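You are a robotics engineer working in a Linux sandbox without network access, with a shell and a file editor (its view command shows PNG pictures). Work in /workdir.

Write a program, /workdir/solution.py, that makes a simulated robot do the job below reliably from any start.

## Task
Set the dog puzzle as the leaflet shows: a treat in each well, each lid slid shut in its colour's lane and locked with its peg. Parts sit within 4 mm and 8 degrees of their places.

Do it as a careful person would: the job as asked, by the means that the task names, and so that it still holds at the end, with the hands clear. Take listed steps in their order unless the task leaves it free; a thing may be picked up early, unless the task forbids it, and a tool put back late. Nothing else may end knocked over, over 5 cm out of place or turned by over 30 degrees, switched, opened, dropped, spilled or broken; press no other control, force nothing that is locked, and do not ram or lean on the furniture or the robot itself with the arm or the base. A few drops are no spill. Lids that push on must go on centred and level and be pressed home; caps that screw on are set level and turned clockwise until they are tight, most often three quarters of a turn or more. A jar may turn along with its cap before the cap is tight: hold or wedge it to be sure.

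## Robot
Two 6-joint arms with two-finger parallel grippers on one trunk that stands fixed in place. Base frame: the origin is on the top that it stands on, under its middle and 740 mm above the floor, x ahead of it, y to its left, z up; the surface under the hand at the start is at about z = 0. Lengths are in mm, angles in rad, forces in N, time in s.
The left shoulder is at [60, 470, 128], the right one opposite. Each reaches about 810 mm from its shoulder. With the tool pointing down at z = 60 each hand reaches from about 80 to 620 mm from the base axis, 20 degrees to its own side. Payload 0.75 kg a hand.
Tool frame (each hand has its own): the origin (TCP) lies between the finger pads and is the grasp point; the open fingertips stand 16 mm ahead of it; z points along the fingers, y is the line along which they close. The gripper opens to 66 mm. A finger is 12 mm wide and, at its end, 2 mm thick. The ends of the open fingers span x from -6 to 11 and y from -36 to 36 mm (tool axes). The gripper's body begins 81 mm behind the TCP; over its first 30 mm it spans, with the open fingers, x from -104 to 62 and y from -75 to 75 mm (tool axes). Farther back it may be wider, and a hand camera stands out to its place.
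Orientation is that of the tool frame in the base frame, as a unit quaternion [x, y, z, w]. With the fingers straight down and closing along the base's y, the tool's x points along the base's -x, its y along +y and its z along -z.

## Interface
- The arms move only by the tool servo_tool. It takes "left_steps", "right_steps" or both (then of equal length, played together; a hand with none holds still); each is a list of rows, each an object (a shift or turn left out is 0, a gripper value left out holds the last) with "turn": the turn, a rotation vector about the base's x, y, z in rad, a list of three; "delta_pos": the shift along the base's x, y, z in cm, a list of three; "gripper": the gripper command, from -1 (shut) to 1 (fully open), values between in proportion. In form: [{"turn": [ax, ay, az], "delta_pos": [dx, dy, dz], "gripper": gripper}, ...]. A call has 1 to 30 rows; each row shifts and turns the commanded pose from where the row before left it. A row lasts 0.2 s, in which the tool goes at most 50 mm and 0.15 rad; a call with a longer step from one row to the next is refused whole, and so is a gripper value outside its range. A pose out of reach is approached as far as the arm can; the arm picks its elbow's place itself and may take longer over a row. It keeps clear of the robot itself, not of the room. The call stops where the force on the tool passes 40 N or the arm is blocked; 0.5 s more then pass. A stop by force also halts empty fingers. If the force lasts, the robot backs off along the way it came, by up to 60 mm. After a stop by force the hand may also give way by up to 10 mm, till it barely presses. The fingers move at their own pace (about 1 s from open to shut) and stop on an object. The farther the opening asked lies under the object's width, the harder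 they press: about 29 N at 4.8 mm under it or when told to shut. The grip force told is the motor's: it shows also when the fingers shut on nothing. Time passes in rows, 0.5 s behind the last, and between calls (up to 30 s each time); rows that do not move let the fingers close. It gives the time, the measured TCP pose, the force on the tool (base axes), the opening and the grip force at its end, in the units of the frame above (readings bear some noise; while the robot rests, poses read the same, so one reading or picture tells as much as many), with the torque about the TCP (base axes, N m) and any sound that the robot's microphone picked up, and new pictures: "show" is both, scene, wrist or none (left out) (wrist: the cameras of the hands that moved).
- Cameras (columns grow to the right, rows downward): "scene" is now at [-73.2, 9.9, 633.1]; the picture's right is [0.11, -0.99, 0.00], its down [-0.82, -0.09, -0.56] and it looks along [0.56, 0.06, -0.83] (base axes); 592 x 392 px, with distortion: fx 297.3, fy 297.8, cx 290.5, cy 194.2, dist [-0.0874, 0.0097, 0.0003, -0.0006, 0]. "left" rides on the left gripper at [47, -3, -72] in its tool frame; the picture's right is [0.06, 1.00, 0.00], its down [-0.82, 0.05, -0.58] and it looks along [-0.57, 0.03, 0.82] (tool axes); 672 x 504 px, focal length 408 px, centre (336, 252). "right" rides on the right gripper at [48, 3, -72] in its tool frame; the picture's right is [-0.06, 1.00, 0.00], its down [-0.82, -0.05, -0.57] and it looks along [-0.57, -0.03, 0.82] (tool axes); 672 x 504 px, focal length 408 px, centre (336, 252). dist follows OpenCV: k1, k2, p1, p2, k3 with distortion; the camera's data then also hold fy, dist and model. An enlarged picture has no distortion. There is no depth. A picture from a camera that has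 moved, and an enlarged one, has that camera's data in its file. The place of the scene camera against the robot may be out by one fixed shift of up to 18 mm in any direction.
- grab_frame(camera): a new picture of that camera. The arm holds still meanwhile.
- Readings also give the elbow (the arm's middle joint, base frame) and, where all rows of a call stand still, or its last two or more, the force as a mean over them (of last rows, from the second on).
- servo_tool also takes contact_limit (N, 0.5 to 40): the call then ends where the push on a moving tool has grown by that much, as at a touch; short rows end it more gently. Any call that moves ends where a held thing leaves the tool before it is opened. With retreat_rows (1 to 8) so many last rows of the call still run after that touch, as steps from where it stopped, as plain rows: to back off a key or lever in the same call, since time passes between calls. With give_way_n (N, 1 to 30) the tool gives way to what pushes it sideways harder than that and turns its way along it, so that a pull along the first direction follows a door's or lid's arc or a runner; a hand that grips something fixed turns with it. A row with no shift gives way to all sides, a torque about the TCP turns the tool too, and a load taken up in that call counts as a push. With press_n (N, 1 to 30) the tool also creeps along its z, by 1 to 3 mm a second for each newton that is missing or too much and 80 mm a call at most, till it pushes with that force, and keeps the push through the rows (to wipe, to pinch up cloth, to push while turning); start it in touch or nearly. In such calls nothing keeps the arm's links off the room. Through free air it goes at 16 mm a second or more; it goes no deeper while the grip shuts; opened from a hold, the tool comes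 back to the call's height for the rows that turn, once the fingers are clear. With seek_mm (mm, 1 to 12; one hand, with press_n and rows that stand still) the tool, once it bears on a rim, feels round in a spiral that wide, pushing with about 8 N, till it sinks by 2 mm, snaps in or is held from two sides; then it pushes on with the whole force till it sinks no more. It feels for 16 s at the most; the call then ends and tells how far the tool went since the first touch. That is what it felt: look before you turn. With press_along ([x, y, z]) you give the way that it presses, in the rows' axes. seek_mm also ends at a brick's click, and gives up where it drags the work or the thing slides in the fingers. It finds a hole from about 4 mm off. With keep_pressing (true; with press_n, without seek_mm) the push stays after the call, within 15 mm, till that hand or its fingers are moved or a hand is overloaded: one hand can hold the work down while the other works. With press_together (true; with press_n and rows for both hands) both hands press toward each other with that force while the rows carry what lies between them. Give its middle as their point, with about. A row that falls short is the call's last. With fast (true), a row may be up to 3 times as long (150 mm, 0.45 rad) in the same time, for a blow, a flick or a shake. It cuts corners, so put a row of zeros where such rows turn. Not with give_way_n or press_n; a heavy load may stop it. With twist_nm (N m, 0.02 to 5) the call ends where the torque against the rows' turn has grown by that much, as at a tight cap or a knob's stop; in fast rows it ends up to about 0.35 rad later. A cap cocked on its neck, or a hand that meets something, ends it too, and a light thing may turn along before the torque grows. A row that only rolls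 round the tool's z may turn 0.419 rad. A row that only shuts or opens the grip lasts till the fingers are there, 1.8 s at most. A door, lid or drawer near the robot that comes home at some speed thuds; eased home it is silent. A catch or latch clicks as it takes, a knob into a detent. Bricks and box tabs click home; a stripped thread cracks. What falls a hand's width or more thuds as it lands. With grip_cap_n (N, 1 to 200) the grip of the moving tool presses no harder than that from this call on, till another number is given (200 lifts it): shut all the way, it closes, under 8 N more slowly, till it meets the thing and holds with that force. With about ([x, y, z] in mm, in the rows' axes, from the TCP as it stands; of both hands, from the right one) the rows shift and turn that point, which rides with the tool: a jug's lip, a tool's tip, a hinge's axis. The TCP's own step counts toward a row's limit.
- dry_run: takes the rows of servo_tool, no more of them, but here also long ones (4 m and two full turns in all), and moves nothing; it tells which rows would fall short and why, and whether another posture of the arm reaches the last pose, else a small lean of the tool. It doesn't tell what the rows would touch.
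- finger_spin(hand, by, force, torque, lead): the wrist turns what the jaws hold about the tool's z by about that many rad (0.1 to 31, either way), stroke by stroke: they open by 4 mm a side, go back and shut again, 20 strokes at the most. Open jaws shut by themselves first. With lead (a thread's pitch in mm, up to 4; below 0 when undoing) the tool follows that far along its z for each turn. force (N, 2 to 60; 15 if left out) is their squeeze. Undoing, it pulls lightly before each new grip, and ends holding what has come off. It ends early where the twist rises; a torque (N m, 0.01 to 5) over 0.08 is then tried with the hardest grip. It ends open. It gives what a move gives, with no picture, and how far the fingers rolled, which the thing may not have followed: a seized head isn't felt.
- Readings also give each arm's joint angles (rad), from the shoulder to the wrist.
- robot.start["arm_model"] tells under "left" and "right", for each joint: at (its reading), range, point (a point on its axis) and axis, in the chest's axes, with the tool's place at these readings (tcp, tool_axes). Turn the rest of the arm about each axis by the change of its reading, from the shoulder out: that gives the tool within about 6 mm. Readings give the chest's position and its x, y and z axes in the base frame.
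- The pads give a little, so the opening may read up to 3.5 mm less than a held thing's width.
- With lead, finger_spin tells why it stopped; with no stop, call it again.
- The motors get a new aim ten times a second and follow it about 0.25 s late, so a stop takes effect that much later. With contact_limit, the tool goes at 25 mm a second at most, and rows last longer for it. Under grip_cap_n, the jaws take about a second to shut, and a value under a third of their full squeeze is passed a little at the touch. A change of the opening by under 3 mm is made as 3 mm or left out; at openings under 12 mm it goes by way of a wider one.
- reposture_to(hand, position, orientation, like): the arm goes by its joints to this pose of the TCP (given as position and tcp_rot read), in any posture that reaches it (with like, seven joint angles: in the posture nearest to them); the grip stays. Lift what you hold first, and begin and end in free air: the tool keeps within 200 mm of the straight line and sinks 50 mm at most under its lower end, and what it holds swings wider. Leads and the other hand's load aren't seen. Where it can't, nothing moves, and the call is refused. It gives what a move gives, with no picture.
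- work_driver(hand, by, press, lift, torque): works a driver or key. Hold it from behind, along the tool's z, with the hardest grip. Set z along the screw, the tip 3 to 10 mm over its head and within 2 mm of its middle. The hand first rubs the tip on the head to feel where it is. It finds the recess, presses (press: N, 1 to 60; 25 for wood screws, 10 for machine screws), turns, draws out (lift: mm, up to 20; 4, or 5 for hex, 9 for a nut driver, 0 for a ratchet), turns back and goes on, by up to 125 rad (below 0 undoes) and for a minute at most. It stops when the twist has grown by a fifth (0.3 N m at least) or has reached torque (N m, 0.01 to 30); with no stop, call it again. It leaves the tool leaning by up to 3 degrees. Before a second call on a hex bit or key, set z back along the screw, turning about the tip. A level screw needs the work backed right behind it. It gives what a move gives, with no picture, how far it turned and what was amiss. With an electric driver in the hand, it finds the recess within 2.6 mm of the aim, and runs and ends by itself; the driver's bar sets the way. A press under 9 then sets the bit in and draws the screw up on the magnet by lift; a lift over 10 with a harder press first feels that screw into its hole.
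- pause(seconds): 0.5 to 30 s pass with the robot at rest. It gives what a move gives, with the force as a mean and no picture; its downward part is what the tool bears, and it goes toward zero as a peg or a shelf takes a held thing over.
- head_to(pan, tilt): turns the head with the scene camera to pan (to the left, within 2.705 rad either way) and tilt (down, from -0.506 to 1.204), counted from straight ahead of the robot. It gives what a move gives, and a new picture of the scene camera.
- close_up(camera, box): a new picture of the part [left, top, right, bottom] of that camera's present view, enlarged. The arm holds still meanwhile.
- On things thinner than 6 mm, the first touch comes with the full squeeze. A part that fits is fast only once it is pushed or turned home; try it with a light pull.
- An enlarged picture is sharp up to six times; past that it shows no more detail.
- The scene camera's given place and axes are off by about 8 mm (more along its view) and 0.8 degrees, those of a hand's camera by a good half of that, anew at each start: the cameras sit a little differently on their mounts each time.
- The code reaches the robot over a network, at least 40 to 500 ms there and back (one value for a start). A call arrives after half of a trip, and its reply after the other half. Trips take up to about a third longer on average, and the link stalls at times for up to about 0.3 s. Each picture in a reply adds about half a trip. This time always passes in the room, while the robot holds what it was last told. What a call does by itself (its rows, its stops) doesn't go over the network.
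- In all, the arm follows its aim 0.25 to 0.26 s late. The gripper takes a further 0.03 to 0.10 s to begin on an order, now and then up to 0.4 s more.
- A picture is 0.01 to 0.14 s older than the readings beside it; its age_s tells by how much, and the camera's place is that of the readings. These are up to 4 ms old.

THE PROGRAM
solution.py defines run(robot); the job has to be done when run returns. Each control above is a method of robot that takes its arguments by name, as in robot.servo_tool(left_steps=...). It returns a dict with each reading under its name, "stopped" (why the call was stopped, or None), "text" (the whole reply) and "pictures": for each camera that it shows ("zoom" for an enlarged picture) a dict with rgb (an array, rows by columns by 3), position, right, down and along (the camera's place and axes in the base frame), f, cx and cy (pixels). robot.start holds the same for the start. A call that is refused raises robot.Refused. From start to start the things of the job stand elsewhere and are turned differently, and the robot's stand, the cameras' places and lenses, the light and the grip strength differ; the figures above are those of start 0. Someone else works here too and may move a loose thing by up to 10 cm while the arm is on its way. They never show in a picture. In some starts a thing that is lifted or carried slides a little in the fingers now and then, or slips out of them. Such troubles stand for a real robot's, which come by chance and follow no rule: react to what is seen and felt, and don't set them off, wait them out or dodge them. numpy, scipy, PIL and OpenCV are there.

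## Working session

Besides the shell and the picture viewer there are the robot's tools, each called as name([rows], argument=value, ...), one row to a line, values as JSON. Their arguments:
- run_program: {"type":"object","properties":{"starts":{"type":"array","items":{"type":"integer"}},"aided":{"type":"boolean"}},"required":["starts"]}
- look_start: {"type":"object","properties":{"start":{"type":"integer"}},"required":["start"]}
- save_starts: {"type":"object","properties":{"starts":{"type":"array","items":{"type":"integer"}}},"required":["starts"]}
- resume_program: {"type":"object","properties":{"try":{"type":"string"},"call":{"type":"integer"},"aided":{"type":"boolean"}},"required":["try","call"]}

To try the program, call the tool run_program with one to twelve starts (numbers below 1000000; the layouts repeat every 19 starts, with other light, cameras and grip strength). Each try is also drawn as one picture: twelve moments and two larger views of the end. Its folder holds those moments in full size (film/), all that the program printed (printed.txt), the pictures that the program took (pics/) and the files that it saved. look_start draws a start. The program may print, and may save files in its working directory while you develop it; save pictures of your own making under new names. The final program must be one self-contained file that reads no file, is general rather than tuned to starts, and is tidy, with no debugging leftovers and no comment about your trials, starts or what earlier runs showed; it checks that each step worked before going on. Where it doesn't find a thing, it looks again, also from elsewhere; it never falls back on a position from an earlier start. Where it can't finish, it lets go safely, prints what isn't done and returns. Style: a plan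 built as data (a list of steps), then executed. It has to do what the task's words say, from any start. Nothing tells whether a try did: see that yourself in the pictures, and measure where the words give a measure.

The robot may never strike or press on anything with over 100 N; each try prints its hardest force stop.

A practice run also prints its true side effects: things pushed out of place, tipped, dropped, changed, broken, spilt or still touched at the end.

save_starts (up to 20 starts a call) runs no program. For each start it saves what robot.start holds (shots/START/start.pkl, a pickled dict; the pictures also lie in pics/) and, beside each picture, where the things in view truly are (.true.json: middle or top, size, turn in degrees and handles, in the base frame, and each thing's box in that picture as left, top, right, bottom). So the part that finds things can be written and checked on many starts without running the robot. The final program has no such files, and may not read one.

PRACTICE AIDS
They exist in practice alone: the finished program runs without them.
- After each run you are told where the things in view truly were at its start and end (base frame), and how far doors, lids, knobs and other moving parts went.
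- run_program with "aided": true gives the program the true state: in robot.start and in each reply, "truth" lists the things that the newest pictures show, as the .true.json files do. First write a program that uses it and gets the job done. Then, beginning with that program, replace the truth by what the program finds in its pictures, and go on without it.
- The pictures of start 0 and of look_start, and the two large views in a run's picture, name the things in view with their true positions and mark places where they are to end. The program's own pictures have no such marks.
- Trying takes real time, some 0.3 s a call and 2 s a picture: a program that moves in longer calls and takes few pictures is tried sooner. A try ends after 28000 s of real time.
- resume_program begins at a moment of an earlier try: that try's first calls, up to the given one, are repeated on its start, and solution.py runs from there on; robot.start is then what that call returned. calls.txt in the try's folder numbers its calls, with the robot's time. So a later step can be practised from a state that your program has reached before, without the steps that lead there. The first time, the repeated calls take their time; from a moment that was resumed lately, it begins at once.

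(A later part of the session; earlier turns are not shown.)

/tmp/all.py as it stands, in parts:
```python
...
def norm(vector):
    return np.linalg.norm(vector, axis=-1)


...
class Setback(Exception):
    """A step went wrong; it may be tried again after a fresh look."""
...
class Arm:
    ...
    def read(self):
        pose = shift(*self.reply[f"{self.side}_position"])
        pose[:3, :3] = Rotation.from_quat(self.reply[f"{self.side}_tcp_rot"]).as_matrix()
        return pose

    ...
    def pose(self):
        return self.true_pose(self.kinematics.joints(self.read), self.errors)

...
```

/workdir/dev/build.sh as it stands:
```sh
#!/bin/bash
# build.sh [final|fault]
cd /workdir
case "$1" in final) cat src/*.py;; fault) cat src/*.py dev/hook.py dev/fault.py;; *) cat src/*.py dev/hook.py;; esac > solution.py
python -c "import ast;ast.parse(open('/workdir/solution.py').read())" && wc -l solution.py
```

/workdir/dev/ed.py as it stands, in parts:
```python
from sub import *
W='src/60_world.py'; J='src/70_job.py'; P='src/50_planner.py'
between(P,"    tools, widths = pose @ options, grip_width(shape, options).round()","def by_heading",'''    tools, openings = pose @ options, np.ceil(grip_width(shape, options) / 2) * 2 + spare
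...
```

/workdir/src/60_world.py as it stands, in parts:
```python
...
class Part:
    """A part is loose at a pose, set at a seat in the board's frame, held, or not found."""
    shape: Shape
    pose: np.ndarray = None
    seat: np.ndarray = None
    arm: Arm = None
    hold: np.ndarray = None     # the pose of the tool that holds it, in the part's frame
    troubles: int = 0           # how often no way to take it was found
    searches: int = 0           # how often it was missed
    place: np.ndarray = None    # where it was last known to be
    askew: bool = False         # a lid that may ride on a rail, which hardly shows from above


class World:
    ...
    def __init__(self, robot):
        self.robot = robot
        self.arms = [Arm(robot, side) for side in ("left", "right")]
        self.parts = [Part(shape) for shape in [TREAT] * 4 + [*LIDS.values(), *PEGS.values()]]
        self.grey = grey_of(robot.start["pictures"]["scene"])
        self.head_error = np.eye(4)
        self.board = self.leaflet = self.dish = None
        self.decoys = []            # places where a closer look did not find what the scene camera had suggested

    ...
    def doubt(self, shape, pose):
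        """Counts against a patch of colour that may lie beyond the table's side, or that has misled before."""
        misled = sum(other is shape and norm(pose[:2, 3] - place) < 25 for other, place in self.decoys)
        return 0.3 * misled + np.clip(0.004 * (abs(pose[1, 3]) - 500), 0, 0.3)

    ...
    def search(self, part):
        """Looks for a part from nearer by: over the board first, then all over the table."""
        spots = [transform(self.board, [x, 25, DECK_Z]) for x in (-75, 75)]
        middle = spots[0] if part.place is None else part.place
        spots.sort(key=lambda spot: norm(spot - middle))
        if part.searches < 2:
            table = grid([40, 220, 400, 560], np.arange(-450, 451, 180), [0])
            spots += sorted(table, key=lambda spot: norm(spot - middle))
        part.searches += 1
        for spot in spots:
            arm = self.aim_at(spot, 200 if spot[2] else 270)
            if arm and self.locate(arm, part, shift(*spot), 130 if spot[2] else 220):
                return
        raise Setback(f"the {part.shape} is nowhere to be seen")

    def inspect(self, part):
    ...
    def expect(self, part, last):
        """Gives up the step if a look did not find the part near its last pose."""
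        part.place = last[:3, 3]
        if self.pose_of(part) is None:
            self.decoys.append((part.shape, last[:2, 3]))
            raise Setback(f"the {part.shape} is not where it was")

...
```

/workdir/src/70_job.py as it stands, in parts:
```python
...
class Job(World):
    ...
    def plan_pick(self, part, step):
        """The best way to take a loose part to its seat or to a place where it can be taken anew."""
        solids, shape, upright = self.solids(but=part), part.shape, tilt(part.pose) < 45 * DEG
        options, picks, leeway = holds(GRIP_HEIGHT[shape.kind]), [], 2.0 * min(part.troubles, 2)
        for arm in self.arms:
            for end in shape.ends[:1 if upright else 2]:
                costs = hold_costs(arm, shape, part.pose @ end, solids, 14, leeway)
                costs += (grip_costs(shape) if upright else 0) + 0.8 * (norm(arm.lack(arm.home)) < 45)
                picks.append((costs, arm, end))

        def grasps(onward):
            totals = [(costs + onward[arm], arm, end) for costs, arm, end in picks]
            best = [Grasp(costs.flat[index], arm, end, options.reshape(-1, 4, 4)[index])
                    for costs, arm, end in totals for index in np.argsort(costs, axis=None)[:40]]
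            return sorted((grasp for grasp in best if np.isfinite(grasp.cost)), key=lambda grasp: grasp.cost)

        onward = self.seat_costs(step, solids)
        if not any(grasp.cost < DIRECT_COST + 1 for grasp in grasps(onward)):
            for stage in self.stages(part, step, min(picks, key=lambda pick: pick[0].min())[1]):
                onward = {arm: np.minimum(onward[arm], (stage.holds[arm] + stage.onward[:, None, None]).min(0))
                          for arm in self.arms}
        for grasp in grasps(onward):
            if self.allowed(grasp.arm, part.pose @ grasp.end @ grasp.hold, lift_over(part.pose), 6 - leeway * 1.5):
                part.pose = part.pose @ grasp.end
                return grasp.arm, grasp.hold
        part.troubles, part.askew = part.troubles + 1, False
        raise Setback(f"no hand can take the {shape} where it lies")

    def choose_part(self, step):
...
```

View /workdir/dev/m.png

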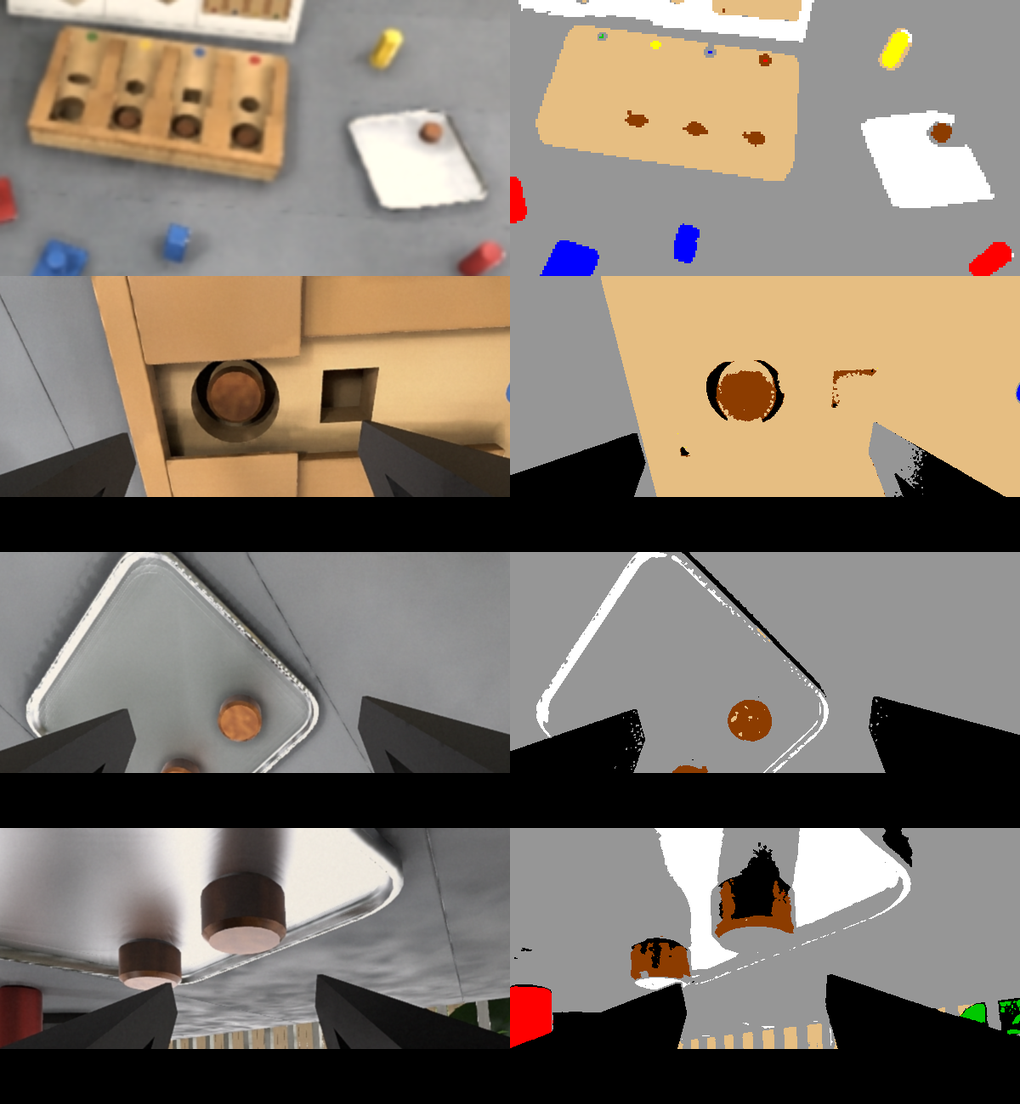

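```bash
cd /workdir; python - <<'E'
def sub(f,a,b):
    s=open(f).read(); assert s.count(a)==1,(f,a,s.count(a)); open(f,'w').write(s.replace(a,b))
w='src/60_world.py'; j='src/70_job.py'
sub(w,"self.decoys = []            # places where a closer look did not find what the scene camera had suggested",
      "self.decoys = []            # (shape, place, doubt) where a part was not found or could not be taken")
sub(w,"""        misled = sum(other is shape and norm(pose[:2, 3] - place) < 25 for other, place in self.decoys)
        return 0.3 * misled + np.clip(""","""        misled = sum(doubt for other, place, doubt in self.decoys if other is shape and norm(pose[:2, 3] - place) < 25)
        return misled + np.clip(""")
sub(w,"self.decoys.append((part.shape, last[:2, 3]))","self.decoys.append((part.shape, last[:2, 3], 0.3))")
sub(w,"""        part.searches += 1
        for spot in spots:""","""        for spot in spots:""")
sub(w,"""                return
        raise Setback(f"the {part.shape} is nowhere""","""                return
        part.searches += 1
        raise Setback(f"the {part.shape} is nowhere""")
sub(w,"searches: int = 0           # how often it was missed","searches: int = 0           # how often a search for it failed")
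sub(j,"""        part.troubles, part.askew = part.troubles + 1, False
""","""        part.troubles, part.askew = part.troubles + 1, False
        self.decoys.append((shape, part.pose[:2, 3], 0.15))
""")
E
grep -n "decoys\|searches" src/*.py dev/hook.py dev/fault*.py | cut -c1-160; awk 'length>120' src/*.py; dev/build.sh
```

```text
src/60_world.py:22:    searches: int = 0           # how often a search for it failed
src/60_world.py:37:        self.decoys = []            # (shape, place, doubt) where a part was not found or could not be taken
src/60_world.py:137:        misled = sum(doubt for other, place, doubt in self.decoys if other is shape and norm(pose[:2, 3] - place) < 25)
src/60_world.py:191:        if part.searches < 2:
src/60_world.py:198:        part.searches += 1
src/60_world.py:343:            self.decoys.append((part.shape, last[:2, 3], 0.3))
src/70_job.py:235:        self.decoys.append((shape, part.pose[:2, 3], 0.15))
src/70_job.py:244:            2000 * part.searches if part.pose is None else norm(part.pose[:3, 3] - self.board[:3, 3])))
2081 solution.py
```

run_program(starts=[528])

```text
start 528: the program ran to its end; ended at 1109 s after 606 calls; force stops 0; side effects: none; picture: runs/040_start528/film.png
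truly, at the start (base frame, mm): dog puzzle board middle [409.0, 5.0, 21.0], turned 84.0 degrees; dog treat middle [315.0, -298.0, 12.0], turned -77.0 degrees; red sliding lid middle [242.0, 203.0, 16.0], turned -69.0 degrees; round peg middle [204.0, -359.0, 26.0], turned 97.0 degrees; dog treat middle [328.0, -356.0, 12.0], turned -77.0 degrees; blue sliding lid middle [164.0, 110.0, 16.0], turned -106.0 degrees; square peg middle [195.0, -21.0, 26.0], turned -103.0 degrees; dog treat middle [373.0, -284.0, 12.0], turned -77.0 degrees; yellow sliding lid middle [351.0, 294.0, 16.0], turned 95.0 degrees; six-sided peg middle [514.0, -296.0, 26.0], turned 160.0 degrees; dog treat middle [387.0, -342.0, 12.0], turned -77.0 degrees; green sliding lid middle [140.0, 263.0, 16.0], turned -32.0 degrees; oval peg middle [502.0, 357.0, 26.0], turned -64.0 degrees; leaflet middle [645.0, 27.0, 133.0], turned -93.0 degrees; treat dish middle [351.0, -320.0, 4.0], turned -77.0 degrees
truly, at the end (base frame, mm): dog puzzle board middle [409.0, 5.0, 21.0], turned 84.0 degrees; dog treat middle [357.0, -26.0, 18.0], turned -142.0 degrees; red sliding lid middle [347.0, -101.0, 46.0], turned -96.0 degrees; round peg middle [398.0, -107.0, 36.0], turned 0.0 degrees; dog treat middle [373.0, 123.0, 18.0], turned 21.0 degrees; blue sliding lid middle [355.0, -26.0, 46.0], turned -96.0 degrees; square peg middle [406.0, -32.0, 36.0], turned -96.0 degrees; dog treat middle [350.0, -102.0, 18.0], turned 172.0 degrees; yellow sliding lid middle [363.0, 47.0, 46.0], turned 84.0 degrees; six-sided peg middle [414.0, 42.0, 36.0], turned -157.0 degrees; dog treat middle [365.0, 47.0, 18.0], turned -20.0 degrees; green sliding lid middle [371.0, 123.0, 46.0], turned -96.0 degrees; oval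 peg middle [421.0, 117.0, 36.0], turned 84.0 degrees; treat dish middle [351.0, -320.0, 4.0], turned -77.0 degrees
While trying to put a treat into the red lane's well: no hand can take the dog treat where it lies.
While trying to lay the red lid into its lane: the red lid is not where it was.
The puzzle is set.
```

```bash
cd /workdir && ls && ls src dev && wc -l src/* && cat dev/build.sh && ls runs | tail -5
```

```text
dev
pics
runs
shots
solution.py
src
start0
dev:
ba.py
build.sh
cal.pkl
cal1.py
cal2.py
cal3.py
colstat.py
drops.py
e1.py
e2.py
e3.py
ed.py
exp_cal.py
exp_drop.py
exp_fric.py
fault.py
fault2.py
final_023.py
final_028.py
final_029.py
final_031.py
final_039.py
fing0.py
fing1.py
harness.py
hook.py
k0.py
k1.py
lib.py
logs.py
m.png
m2.png
m3.png
meas.py
mont.py
ov.py
ov.txt
ov0.png
ov1.png
ov2.png
ov3.png
ovl.py
parts1.py
rect.py
rep.py
replay.py
show.sh
sub.py
t.py
t1.py
t10.py
t11.py
t12.py
t13.py
t14.py
t15.py
t16.py
t17.py
t18.py
t19.py
t2.py
t20.py
t21.py
t22.py
t23.py
t24.py
t25.py
t26.py
t27.py
t28.py
t3.py
t4.py
t5.py
t6.py
t7.py
t8.py
t9.py
t_mc.py
t_plan.py
t_scene.py
treat_stats.py

src:
00_head.py
10_geometry.py
20_models.py
30_vision.py
35_finding.py
40_arm.py
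50_planner.py
60_world.py
70_job.py
   14 src/00_head.py
  145 src/10_geometry.py
  167 src/20_models.py
  324 src/30_vision.py
  100 src/35_finding.py
  245 src/40_arm.py
  176 src/50_planner.py
  352 src/60_world.py
  453 src/70_job.py
 1976 total
#!/bin/bash
# build.sh [final|fault]
cd /workdir
case "$1" in final) cat src/*.py;; fault) cat src/*.py dev/hook.py dev/fault.py;; *) cat src/*.py dev/hook.py;; esac > solution.py
python -c "import ast;ast.parse(open('/workdir/solution.py').read())" && wc -l solution.py
039_start532
039_start533
039_start534
039_start535
040_start528
```

```bash
cd /workdir; cat runs/040_start528/printed.txt | head -30
```

```text
While trying to put a treat into the red lane's well: no hand can take the dog treat where it lies.
While trying to lay the red lid into its lane: the red lid is not where it was.
The puzzle is set.
```

```bash
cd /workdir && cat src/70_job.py
```

```text
# ---------------------------------------------------------------- the job

GRIP_FORCE = {"treat": 5.0, "lid": 200.0, "peg": 200.0}
TRIES = 14
DIRECT_COST = 6.0           # above this, standing a part aside and taking it anew is considered


@dataclass(eq=False)
class Step:
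    """One line of the plan: a part is to end at a place in a lane, given in the board's frame."""
    text: str
    action: str
    shape: Shape
    lane: int
    y: float
    z: float
    release_z: float = DECK_Z       # where the fingers let it go
    aim_z: float = DECK_Z + 4.5     # where it is brought exactly over its place
    aim: float = 0.8                # and how exactly
    leeway_x: float = 3.0           # how far off it may end across the lane
    leeway_y: tuple = (-3.5, 3.5)   # and along it
    leeway_z: float = 4.0
    leeway_tilt: float = 6 * DEG

    @property
    def place(self):
        return shift(LANE_X[self.lane], self.y, self.z)

    def met_by(self, shape, seat):
        if shape is not self.shape or seat is None:
            return False
        x, y, z = seat[:3, 3] - self.place[:3, 3]
        spin = wrap(heading(seat) * shape.symmetry) / shape.symmetry
        return (abs(x) < self.leeway_x and self.leeway_y[0] < y < self.leeway_y[1] and -8 < z < self.leeway_z
                and tilt(seat) < self.leeway_tilt and abs(spin) < 7.6 * DEG)


def make_plan():
    """The leaflet's order: all treats, then all lids, then all pegs."""
    plan = [Step(f"put a treat into the {name} lane's well", "set_part", TREAT, lane, WELL_Y, FLOOR_Z,
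                 release_z=DECK_Z - 8.5, aim_z=DECK_Z - 8.5, aim=1.0, leeway_x=8.0, leeway_y=(-8.0, 8.0),
                 leeway_z=10.0, leeway_tilt=25 * DEG)
            for lane, name in COLOUR_NAMES.items()]
    for lane, name in COLOUR_NAMES.items():
        plan += [Step(f"lay the {name} lid into its lane", "set_part", LIDS[lane], lane, LID_LAID_Y, DECK_Z,
                      aim_z=RAIL_Z + 4, leeway_x=2.3, leeway_y=(-25.0, 75.0)),
                 Step(f"slide the {name} lid shut", "slide_lid", LIDS[lane], lane, LID_SHUT_Y, DECK_Z)]
    return plan + [Step(f"lock the {name} lid with its peg", "set_part", PEGS[lane], lane, HOLE_Y, FLOOR_Z,
                        release_z=FLOOR_Z + 1) for lane, name in COLOUR_NAMES.items()]


def nearest_equal(shape, pose):
    """Of the motions that leave a part looking the same, the one nearest to a pose."""
    spins = turn(2, np.linspace(0, 2 * np.pi, 720 if shape.symmetry == YAWS else shape.symmetry, endpoint=False))
    spins = np.concatenate([end @ spins for end in shape.ends])
    return spins[np.einsum("nij,ij->n", spins[:, :3, :3], pose[:3, :3]).argmax()]


class Job(World):
    """Carries out the steps of a plan."""

    def __init__(self, robot, plan):
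        super().__init__(robot)
        self.plan = plan
        self.setbacks = (Setback, robot.Refused, ValueError, cv2.error)     # the last two from a fit that breaks down

    def prepare(self):
        for failed in range(5):
            try:
                for arm in self.arms:
                    self.calibrate_camera(arm)
                self.calibrate_arms(first_view=failed)
                return self.find_parts(tumbled=False)
            except self.setbacks as setback:
                print(f"Starting the measurements again: {setback}.")
                for arm in self.arms:
                    arm.errors = np.zeros(18)
                self.head_error = np.eye(4)
        raise Setback("the arms could not be measured against the board")

    def done(self, step):
        return any(step.met_by(part.shape, part.seat) for part in self.parts)

    def ready(self, step):
        """Whether a step is open and the steps before it in its lane are done."""
        earlier = self.plan[:self.plan.index(step)]
        return not self.done(step) and all(self.done(other) for other in earlier if other.lane == step.lane)

    def settle(self, part):
        """Counts a part that was just seen as set if it is where a step wants it; tells whether it is."""
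        seat = inverse(self.board) @ self.pose_of(part)
        if part.shape.kind == "lid":
            flat = shift(LANE_X[part.shape.colour], seat[1, 3], DECK_Z)
            leeway = 8.0 if seat[1, 3] > 12 else 4.5        # short of the lips, it may lie on top of the rails
            under_lips = 0 < seat[1, 3] < WALL_Y and norm((seat - flat)[:3, 3]) < leeway and tilt(seat) < 20 * DEG
            seat, part.askew = (flat, False) if under_lips else (seat, part.askew)
        if not part.askew and any(step.met_by(part.shape, seat) for step in self.plan):
            part.pose, part.seat = None, seat
        return part.seat is not None

    def execute(self):
        """Always takes the first step that is ready, and ends with a look at all that was set."""
        tries, reviewed = dict.fromkeys(self.plan, 0), False
        while True:
            step = next((step for step in self.plan if self.ready(step) and tries[step] < TRIES), None)
            if step:
                tries[step] += 1
                self.attempt(step.text, getattr(self, step.action), step)
            elif reviewed:
                return
            reviewed = not step
            if not step or (tries[step] % 5 == 0 and not self.done(step)):
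                self.review()

    def attempt(self, text, action, *arguments):
        try:
            action(*arguments)
        except self.setbacks as setback:
            print(f"While trying to {text}: {setback}.")
            for arm in self.arms:
                arm.mishaps.append(arm.goal)
            self.recover()

    def recover(self):
        """Lifts the hands clear and looks over the table afresh; notes a lost load and lets go of a caught one."""
        for failed in range(3):
            try:
                if load := self.load():
                    load.arm.grip(0)
                    if load.arm.opening < load.shape.width - 7:
                        load.arm, load.place = None, load.arm.pose[:3, 3]
                    elif failed and self.pose_in_hand(load)[2, 3] < LIP_Z:
                        self.let_go(load, self.pose_in_hand(load))
                for arm in self.arms:
                    below = transform(arm.pose, PAD)[2] - (45 if load and load.arm is arm else 5)
                    arm.rise(CLEAR_Z - below)
                self.find_board()
                if not self.load():
                    self.find_parts(tumbled=True)
                return
            except self.setbacks as setback:
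                print(f"While looking again: {setback}.")

    def review(self):
        """Checks that the lids and pegs that were set are still in their places."""
        self.empty_hands()
        for part in sorted(self.parts, key=lambda part: (part.shape.kind, part.shape.colour)):
            if part.seat is not None and part.shape is not TREAT and not self.load():
                self.attempt(f"check the {part.shape}", self.check, part)

    def check(self, part):
        self.inspect(part)
        return self.settle(part)

    def empty_hands(self):
        for _ in range(3):
            if part := self.load():
                self.attempt(f"put the {part.shape} down", self.stand_aside, part)

    # choosing

    def allowed(self, arm, tool, lift, margin):
        """Near its own body, the robot has the last word on what it can reach, with a margin toward that body."""
        toward = min(((body - tool[:3, 3]) * [1, 1, 0] for body in (np.zeros(3), arm.kinematics.shoulder)), key=norm)
        if norm(toward) > 230:
            return True
        self.park(but=arm)
        beyond = shift(*margin * (unit(toward) - 2.5 * Z)) @ tool
        return arm.reaches(self.route(arm, shift(z=lift) @ tool) + [arm.joints_for(beyond)])

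    def release_pose(self, step):
        return self.board @ shift(LANE_X[step.lane], step.y, step.release_z)

    def care_cost(self, arm, tools):
        """Setting a part into the board takes an upright hand, a good view of the board and one of the part's side."""
        end_on = np.exp(-(np.arccos(-(tools[..., :3, :3] @ unit(PAD - arm.eye[:3, 3]))[..., 2]) / (17 * DEG)) ** 2)
        return 6 * lean_of(tools) ** 2 + 1.5 * end_on + blindness(arm, shift(z=15) @ tools, self.board)

    def seat_costs(self, step, solids):
        """By arm, the cost of setting a step's part with each hold."""
        shape, pose = step.shape, self.release_pose(step)
        tools = pose @ holds(GRIP_HEIGHT[shape.kind])
        costs = {arm: hold_costs(arm, shape, pose, solids, 6) + self.care_cost(arm, tools) for arm in self.arms}
        return {arm: by_heading(costs[arm])[::YAWS // shape.symmetry].min(0) for arm in self.arms}

    def stages(self, part, step, giver):
        """Bare places that suit both the giving arm and the one that is to set the part."""
        solids = self.solids(but=part)
        seats = self.seat_costs(step, solids)
        taker = min(self.arms, key=lambda arm: seats[arm].min())
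        spots = grid(np.arange(100, 521, 30), np.arange(-420, 421, 30), [0.0])
        gaps = np.min([(spots @ faces[:, :3].T - faces[:, 3])[:, :16:2].max(1) for faces in solids], 0)
        if self.dish is not None:
            gaps = np.minimum(gaps, norm(spots[:, :2] - self.dish) - 95)
        costs = sum((norm(spots[:, :2] - arm.kinematics.shoulder[:2]) - 400) ** 2 / 100 for arm in (giver, taker))
        costs += 0.3 * norm(spots - self.release_pose(step)[:3, 3]) - 4 * np.minimum(gaps, 75)
        room = norm(part.shape.corners[:, :2]).max() + 12
        chosen = []
        for spot in spots[gaps > room][np.argsort(costs[gaps > room])]:
            if len(chosen) < 10 and all(norm(spot - other) > 45 for other in chosen):
                chosen.append(spot)
        stages = []
        for spot in chosen:
            tables = {arm: by_heading(hold_costs(arm, part.shape, shift(*spot), solids, 14)) for arm in self.arms}
            onward = np.min([tables[arm] + seats[arm] + grip_costs(part.shape) for arm in self.arms], (0, 2, 3))
            stages.append(Stage(shift(*spot), tables, onward + 2))
        return stages

    def plan_pick(self, part, step):
        """The best way to take a loose part to its seat or to a place where it can be taken anew."""
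        solids, shape, upright = self.solids(but=part), part.shape, tilt(part.pose) < 45 * DEG
        options, picks, leeway = holds(GRIP_HEIGHT[shape.kind]), [], 2.0 * min(part.troubles, 2)
        for arm in self.arms:
            for end in shape.ends[:1 if upright else 2]:
                costs = hold_costs(arm, shape, part.pose @ end, solids, 14, leeway)
                costs += (grip_costs(shape) if upright else 0) + 0.8 * (norm(arm.lack(arm.home)) < 45)
                picks.append((costs, arm, end))

        def grasps(onward):
            totals = [(costs + onward[arm], arm, end) for costs, arm, end in picks]
            best = [Grasp(costs.flat[index], arm, end, options.reshape(-1, 4, 4)[index])
                    for costs, arm, end in totals for index in np.argsort(costs, axis=None)[:40]]
            return sorted((grasp for grasp in best if np.isfinite(grasp.cost)), key=lambda grasp: grasp.cost)

        onward = self.seat_costs(step, solids)
        if not any(grasp.cost < DIRECT_COST + 1 for grasp in grasps(onward)):
            for stage in self.stages(part, step, min(picks, key=lambda pick: pick[0].min())[1]):
                onward = {arm: np.minimum(onward[arm], (stage.holds[arm] + stage.onward[:, None, None]).min(0))
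                          for arm in self.arms}
        for grasp in grasps(onward):
            if self.allowed(grasp.arm, part.pose @ grasp.end @ grasp.hold, lift_over(part.pose), 6 - leeway * 1.5):
                part.pose = part.pose @ grasp.end
                return grasp.arm, grasp.hold
        part.troubles, part.askew = part.troubles + 1, False
        self.decoys.append((shape, part.pose[:2, 3], 0.15))
        raise Setback(f"no hand can take the {shape} where it lies")

    def choose_part(self, step):
        """The part for a step; of the treats, the handiest loose one."""
        parts = [part for part in self.parts if part.shape is step.shape and part.seat is None]
        if not parts:
            raise Setback(f"no {step.shape} is left")
        part = min(parts, key=lambda part: 300 * part.troubles + (
            2000 * part.searches if part.pose is None else norm(part.pose[:3, 3] - self.board[:3, 3])))
        if part.pose is None:
            self.search(part)
        return part

    # handling

    def set_part(self, step):
        part = self.load()
        if part and part.shape is not step.shape:
            return self.stand_aside(part)
        if not part:
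            part = self.choose_part(step)
            if self.floor(transform(part.pose, part.shape.middle)) > 0 and self.check(part):
                return
            self.pick(part, step)
        goals = self.release_pose(step) @ turn(2, np.arange(step.shape.symmetry) * 2 * np.pi / step.shape.symmetry)
        costs = self.costs_as_held(part, goals) + self.care_cost(part.arm, goals @ part.hold)
        if costs.min() < DIRECT_COST or costs.min() < self.best_stage(part, step)[0]:
            self.insert(part, step, inverse(self.board) @ goals[costs.argmin()])
        else:
            self.stand_aside(part)

    def costs_as_held(self, part, goals):
        arm, solids = part.arm, self.solids(but=part)
        return work_cost(arm, goals @ part.hold, lift_over(goals[0]), arm.opening + 7, solids, 2.0)

    def best_stage(self, part, step):
        """The cost and pose of the best place to stand the held part on its way to a step's seat."""
        options = [(np.inf, None)]
        for stage in self.stages(part, step, part.arm):
            poses = stage.pose @ turn(2, np.arange(YAWS) * 2 * np.pi / YAWS)
            options += zip(self.costs_as_held(part, poses) + np.minimum(stage.onward, 99), poses)
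        return min(options, key=first)

    def watch_loose(self, arm, part, within):
        """Refits a part that is about to be taken; one that turns out to be set must not be pulled out."""
        self.watch_part(arm, part, within)
        if self.settle(part):
            raise Setback(f"the {part.shape} is in the board already")

    def pick(self, part, step):
        arm, hold = self.plan_pick(part, step)
        for _ in range(4):
            hover, middle = shift(z=lift_over(part.pose)) @ part.pose @ hold, transform(part.pose, part.shape.middle)
            ahead = transform(inverse(hover @ arm.eye), middle)
            looker = self.aim_at(middle, 200) if ahead[1] < -0.5 * ahead[2] else None
            if not looker:
                self.travel(arm, hover, WIDE_OPEN)
            self.watch_loose(looker or arm, part, 45 if part.shape is TREAT else 130)
            hoverer, (arm, hold) = arm, self.plan_pick(part, step)
            change = difference(shift(z=lift_over(part.pose)) @ part.pose @ hold, hover)
            if looker or (arm is hoverer and norm(change[:3]) < 25 * DEG and norm(change[3:]) < 30):
                break
        width, grasp = grip_width(part.shape, hold), part.pose @ hold
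        above = transform(part.pose, part.shape.corners)[:, 2].max() + 14 - transform(grasp, PAD)[2]
        self.travel(arm, shift(z=lift_over(part.pose)) @ grasp, WIDE_OPEN)
        arm.glide(shift(z=above) @ grasp, within=(3.0, 5.0), opening=width + 14)
        before = part.pose
        self.watch_loose(arm, part, 25)
        part.pose = part.pose @ nearest_equal(part.shape, inverse(part.pose) @ before)
        change = difference(part.pose @ shift(*part.shape.middle), before @ shift(*part.shape.middle))
        if norm(change[:3]) > 25 * DEG or norm(change[3:]) > 16:
            raise Setback(f"the {part.shape} lies differently now")
        grasp = part.pose @ hold
        arm.glide(shift(z=above - 4) @ grasp, within=(2.0, 6.0))
        arm.glide(grasp, stride=10.0, within=(1.0, 2.0))
        if arm.lack(grasp)[2] < -4.5:
            raise Setback(f"the fingers do not get down round the {part.shape}")
        arm.grip(0, GRIP_FORCE[part.shape.kind])
        if not part.shape.width - 6 < arm.opening < width + 3:
            arm.grip(width + 14)
            raise Setback(f"the fingers did not close on the {part.shape}")
        hold = inverse(part.pose) @ arm.pose
        part.hold = hold @ shift(y=transform(inverse(hold), GRIP_HEIGHT[part.shape.kind] * Z)[1])
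        lift, part.arm, part.pose, part.askew = lift_over(part.pose), arm, None, False
        arm.rise(lift)
        self.watch_load(part, arm.look())

    def let_go(self, part, pose):
        arm = part.arm
        part.arm, part.pose = None, pose
        arm.grip(arm.opening + 7)
        arm.rise(25)
        arm.rise(25, WIDE_OPEN)

    def insert(self, part, step, seat):
        """Lowers the held part into the board, looking at both on the way, and lets it go there."""
        arm, high = part.arm, step.release_z + lift_over(seat)

        def tool_at(height):
            return self.board @ shift(z=height - step.release_z) @ seat @ part.hold

        def lower(height, **options):
            fingertips = transform(part.hold, finger_section(0, 1, 0))[:, 2].min()
            return arm.glide(tool_at(max(height, DECK_Z + 0.5 - fingertips)), inverse(part.hold)[:3, 3], **options)

        def watch():
            view = arm.look()
            self.watch_load(part, view)
            self.watch_board(arm, view, seat[:3, 3])
            if np.isinf(self.costs_as_held(part, self.board @ seat[None])[0]):
                raise Setback(f"the {part.shape} cannot be set the way it is held now")

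        self.travel(arm, tool_at(high))
        watch()
        lower(high - 5, within=(6.0, 12.0))
        entered = max(step.aim_z - 14.5, step.release_z)
        for _ in range(3):
            lower(LIP_Z + 6, within=(1.5, 3.0))
            watch()
            lower(step.aim_z, stride=8.0, within=(step.aim, 2.0))
            if lower(entered, stride=4.0, within=(np.inf, 1.5)) < 4.5:
                break
            arm.rise(LIP_Z + 16 - self.pose_in_hand(part)[2, 3])
        else:
            raise Setback(f"the {part.shape} does not go in")
        if entered > step.release_z:
            left = (self.pose_in_hand(part) - self.board @ seat)[2, 3]
            arm.glide(shift(z=-left) @ arm.pose, stride=8.0, within=(np.inf, 1.5))
        rest = self.board @ shift(z=step.z - step.release_z) @ seat
        self.let_go(part, rest)
        if not self.locate(arm, part, rest, 30):
            part.pose = rest
            arm.mishaps.append(arm.goal)
            self.inspect(part)
        if not self.settle(part):
            raise Setback(f"the {part.shape} does not sit right")

    def stand_aside(self, part):
        """Stands the held part on the table, where a hand can take it in a way that suits its seat."""
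        steps = [step for step in self.plan if step.shape is part.shape]
        arm, (cost, pose) = part.arm, self.best_stage(part, min(steps, key=self.done))
        if np.isinf(cost):
            pose = self.pose_in_hand(part)
            self.lay_down(part, shift(z=-transform(pose, part.shape.corners)[:, 2].min()) @ pose)
            raise Setback(f"there is no room to stand the {part.shape} up")
        self.travel(arm, shift(z=lift_over(pose)) @ pose @ part.hold)
        self.watch_load(part, arm.look())
        arm.glide(shift(z=10) @ pose @ part.hold, inverse(part.hold)[:3, 3], within=(4.0, 4.0))
        self.lay_down(part, pose)

    def lay_down(self, part, pose):
        """Lowers the held part until it rests, at a pose on the table or before, and leaves it there."""
        arm = part.arm
        arm.glide(shift(z=-2) @ pose @ part.hold, inverse(part.hold)[:3, 3], stride=6.0, within=(np.inf, 2.0))
        self.let_go(part, pose)
        arm.rise(CLEAR_Z + 5 - transform(arm.pose, PAD)[2])

    def slide_lid(self, step):
        """Pushes the lid home by its knob, between open fingers, so that it stays flat in its lane."""
        self.empty_hands()
        lid = next(part for part in self.parts if part.shape is step.shape)
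        opening, options = 2 * KNOB_RADIUS + 14, []
        cages = holds(22.0)[np.abs(holds(22.0)[..., 1, 1]) > 0.85]
        pushes = cages @ shift(y=np.sign(cages[:, 1, 1]) * 7)

        def in_lane(y):
            return self.board @ shift(LANE_X[step.lane], y, DECK_Z)

        for arm in self.arms:
            costs = sum(work_cost(arm, in_lane(y) @ pushes, 30, opening, self.solids(but=lid))
                        for y in (lid.seat[1, 3] - 7, LID_SHUT_Y + 3))
            turning = np.abs(arm.joints_for(in_lane(step.y) @ cages) - arm.joints_for(arm.pose)).max(-1)
            costs += 0.5 * turning + 8 * (1 - np.abs(cages[:, 1, 1]))
            costs += 2 * blindness(arm, shift(z=40) @ in_lane(step.y) @ cages, self.board)
            options.append((costs.min(), arm, costs.argmin()))
        cost, arm, index = min(options, key=first)
        if np.isinf(cost) or self.load():
            raise Setback("no hand can get behind its knob")
        self.travel(arm, shift(z=35) @ in_lane(lid.seat[1, 3]) @ cages[index], WIDE_OPEN)
        self.watch_part(arm, lid, 30)
        if not self.settle(lid):
            lid.askew = True
            raise Setback("it does not lie in its lane")
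        if self.done(step):
            return
        start = in_lane(lid.seat[1, 3]) @ cages[index]
        arm.glide(shift(z=20) @ start, within=(3.0, 5.0), opening=opening)
        if arm.glide(start, stride=10.0, within=(2.0, 2.5)) > 6:
            raise Setback("the fingers do not get down round its knob")
        along = self.board[:3, 1]
        arm.glide(in_lane(LID_SHUT_Y - 8) @ pushes[index], way=along, stride=12.0, within=(2.0, 3.0))
        arm.glide(in_lane(LID_SHUT_Y + 1.5) @ pushes[index], way=along, stride=4.0, within=(np.inf, 2.0))
        pushed = inverse(self.board) @ arm.pose @ inverse(pushes[index])
        lid.seat = shift(LANE_X[step.lane], pushed[1, 3], DECK_Z)
        arm.grip(opening + 8)
        arm.rise(25)
        arm.rise(20, WIDE_OPEN)
        self.watch_part(arm, lid, 100)
        lid.askew = True
        if not self.settle(lid):
            raise Setback("it does not go under the lips")

    def finish(self):
        """Leaves the hands empty and clear."""
        self.empty_hands()
        self.park()


def run(robot):
    job = Job(robot, make_plan())
    for phase in ((job.prepare, job.execute), (job.finish,)):
        try:
            for action in phase:
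                action()
        except job.setbacks as setback:
            print(f"Giving up: {setback}.")
    left = [step.text for step in job.plan if not job.done(step)]
    print("Not done: " + "; ".join(left) + "." if left else "The puzzle is set.")
```

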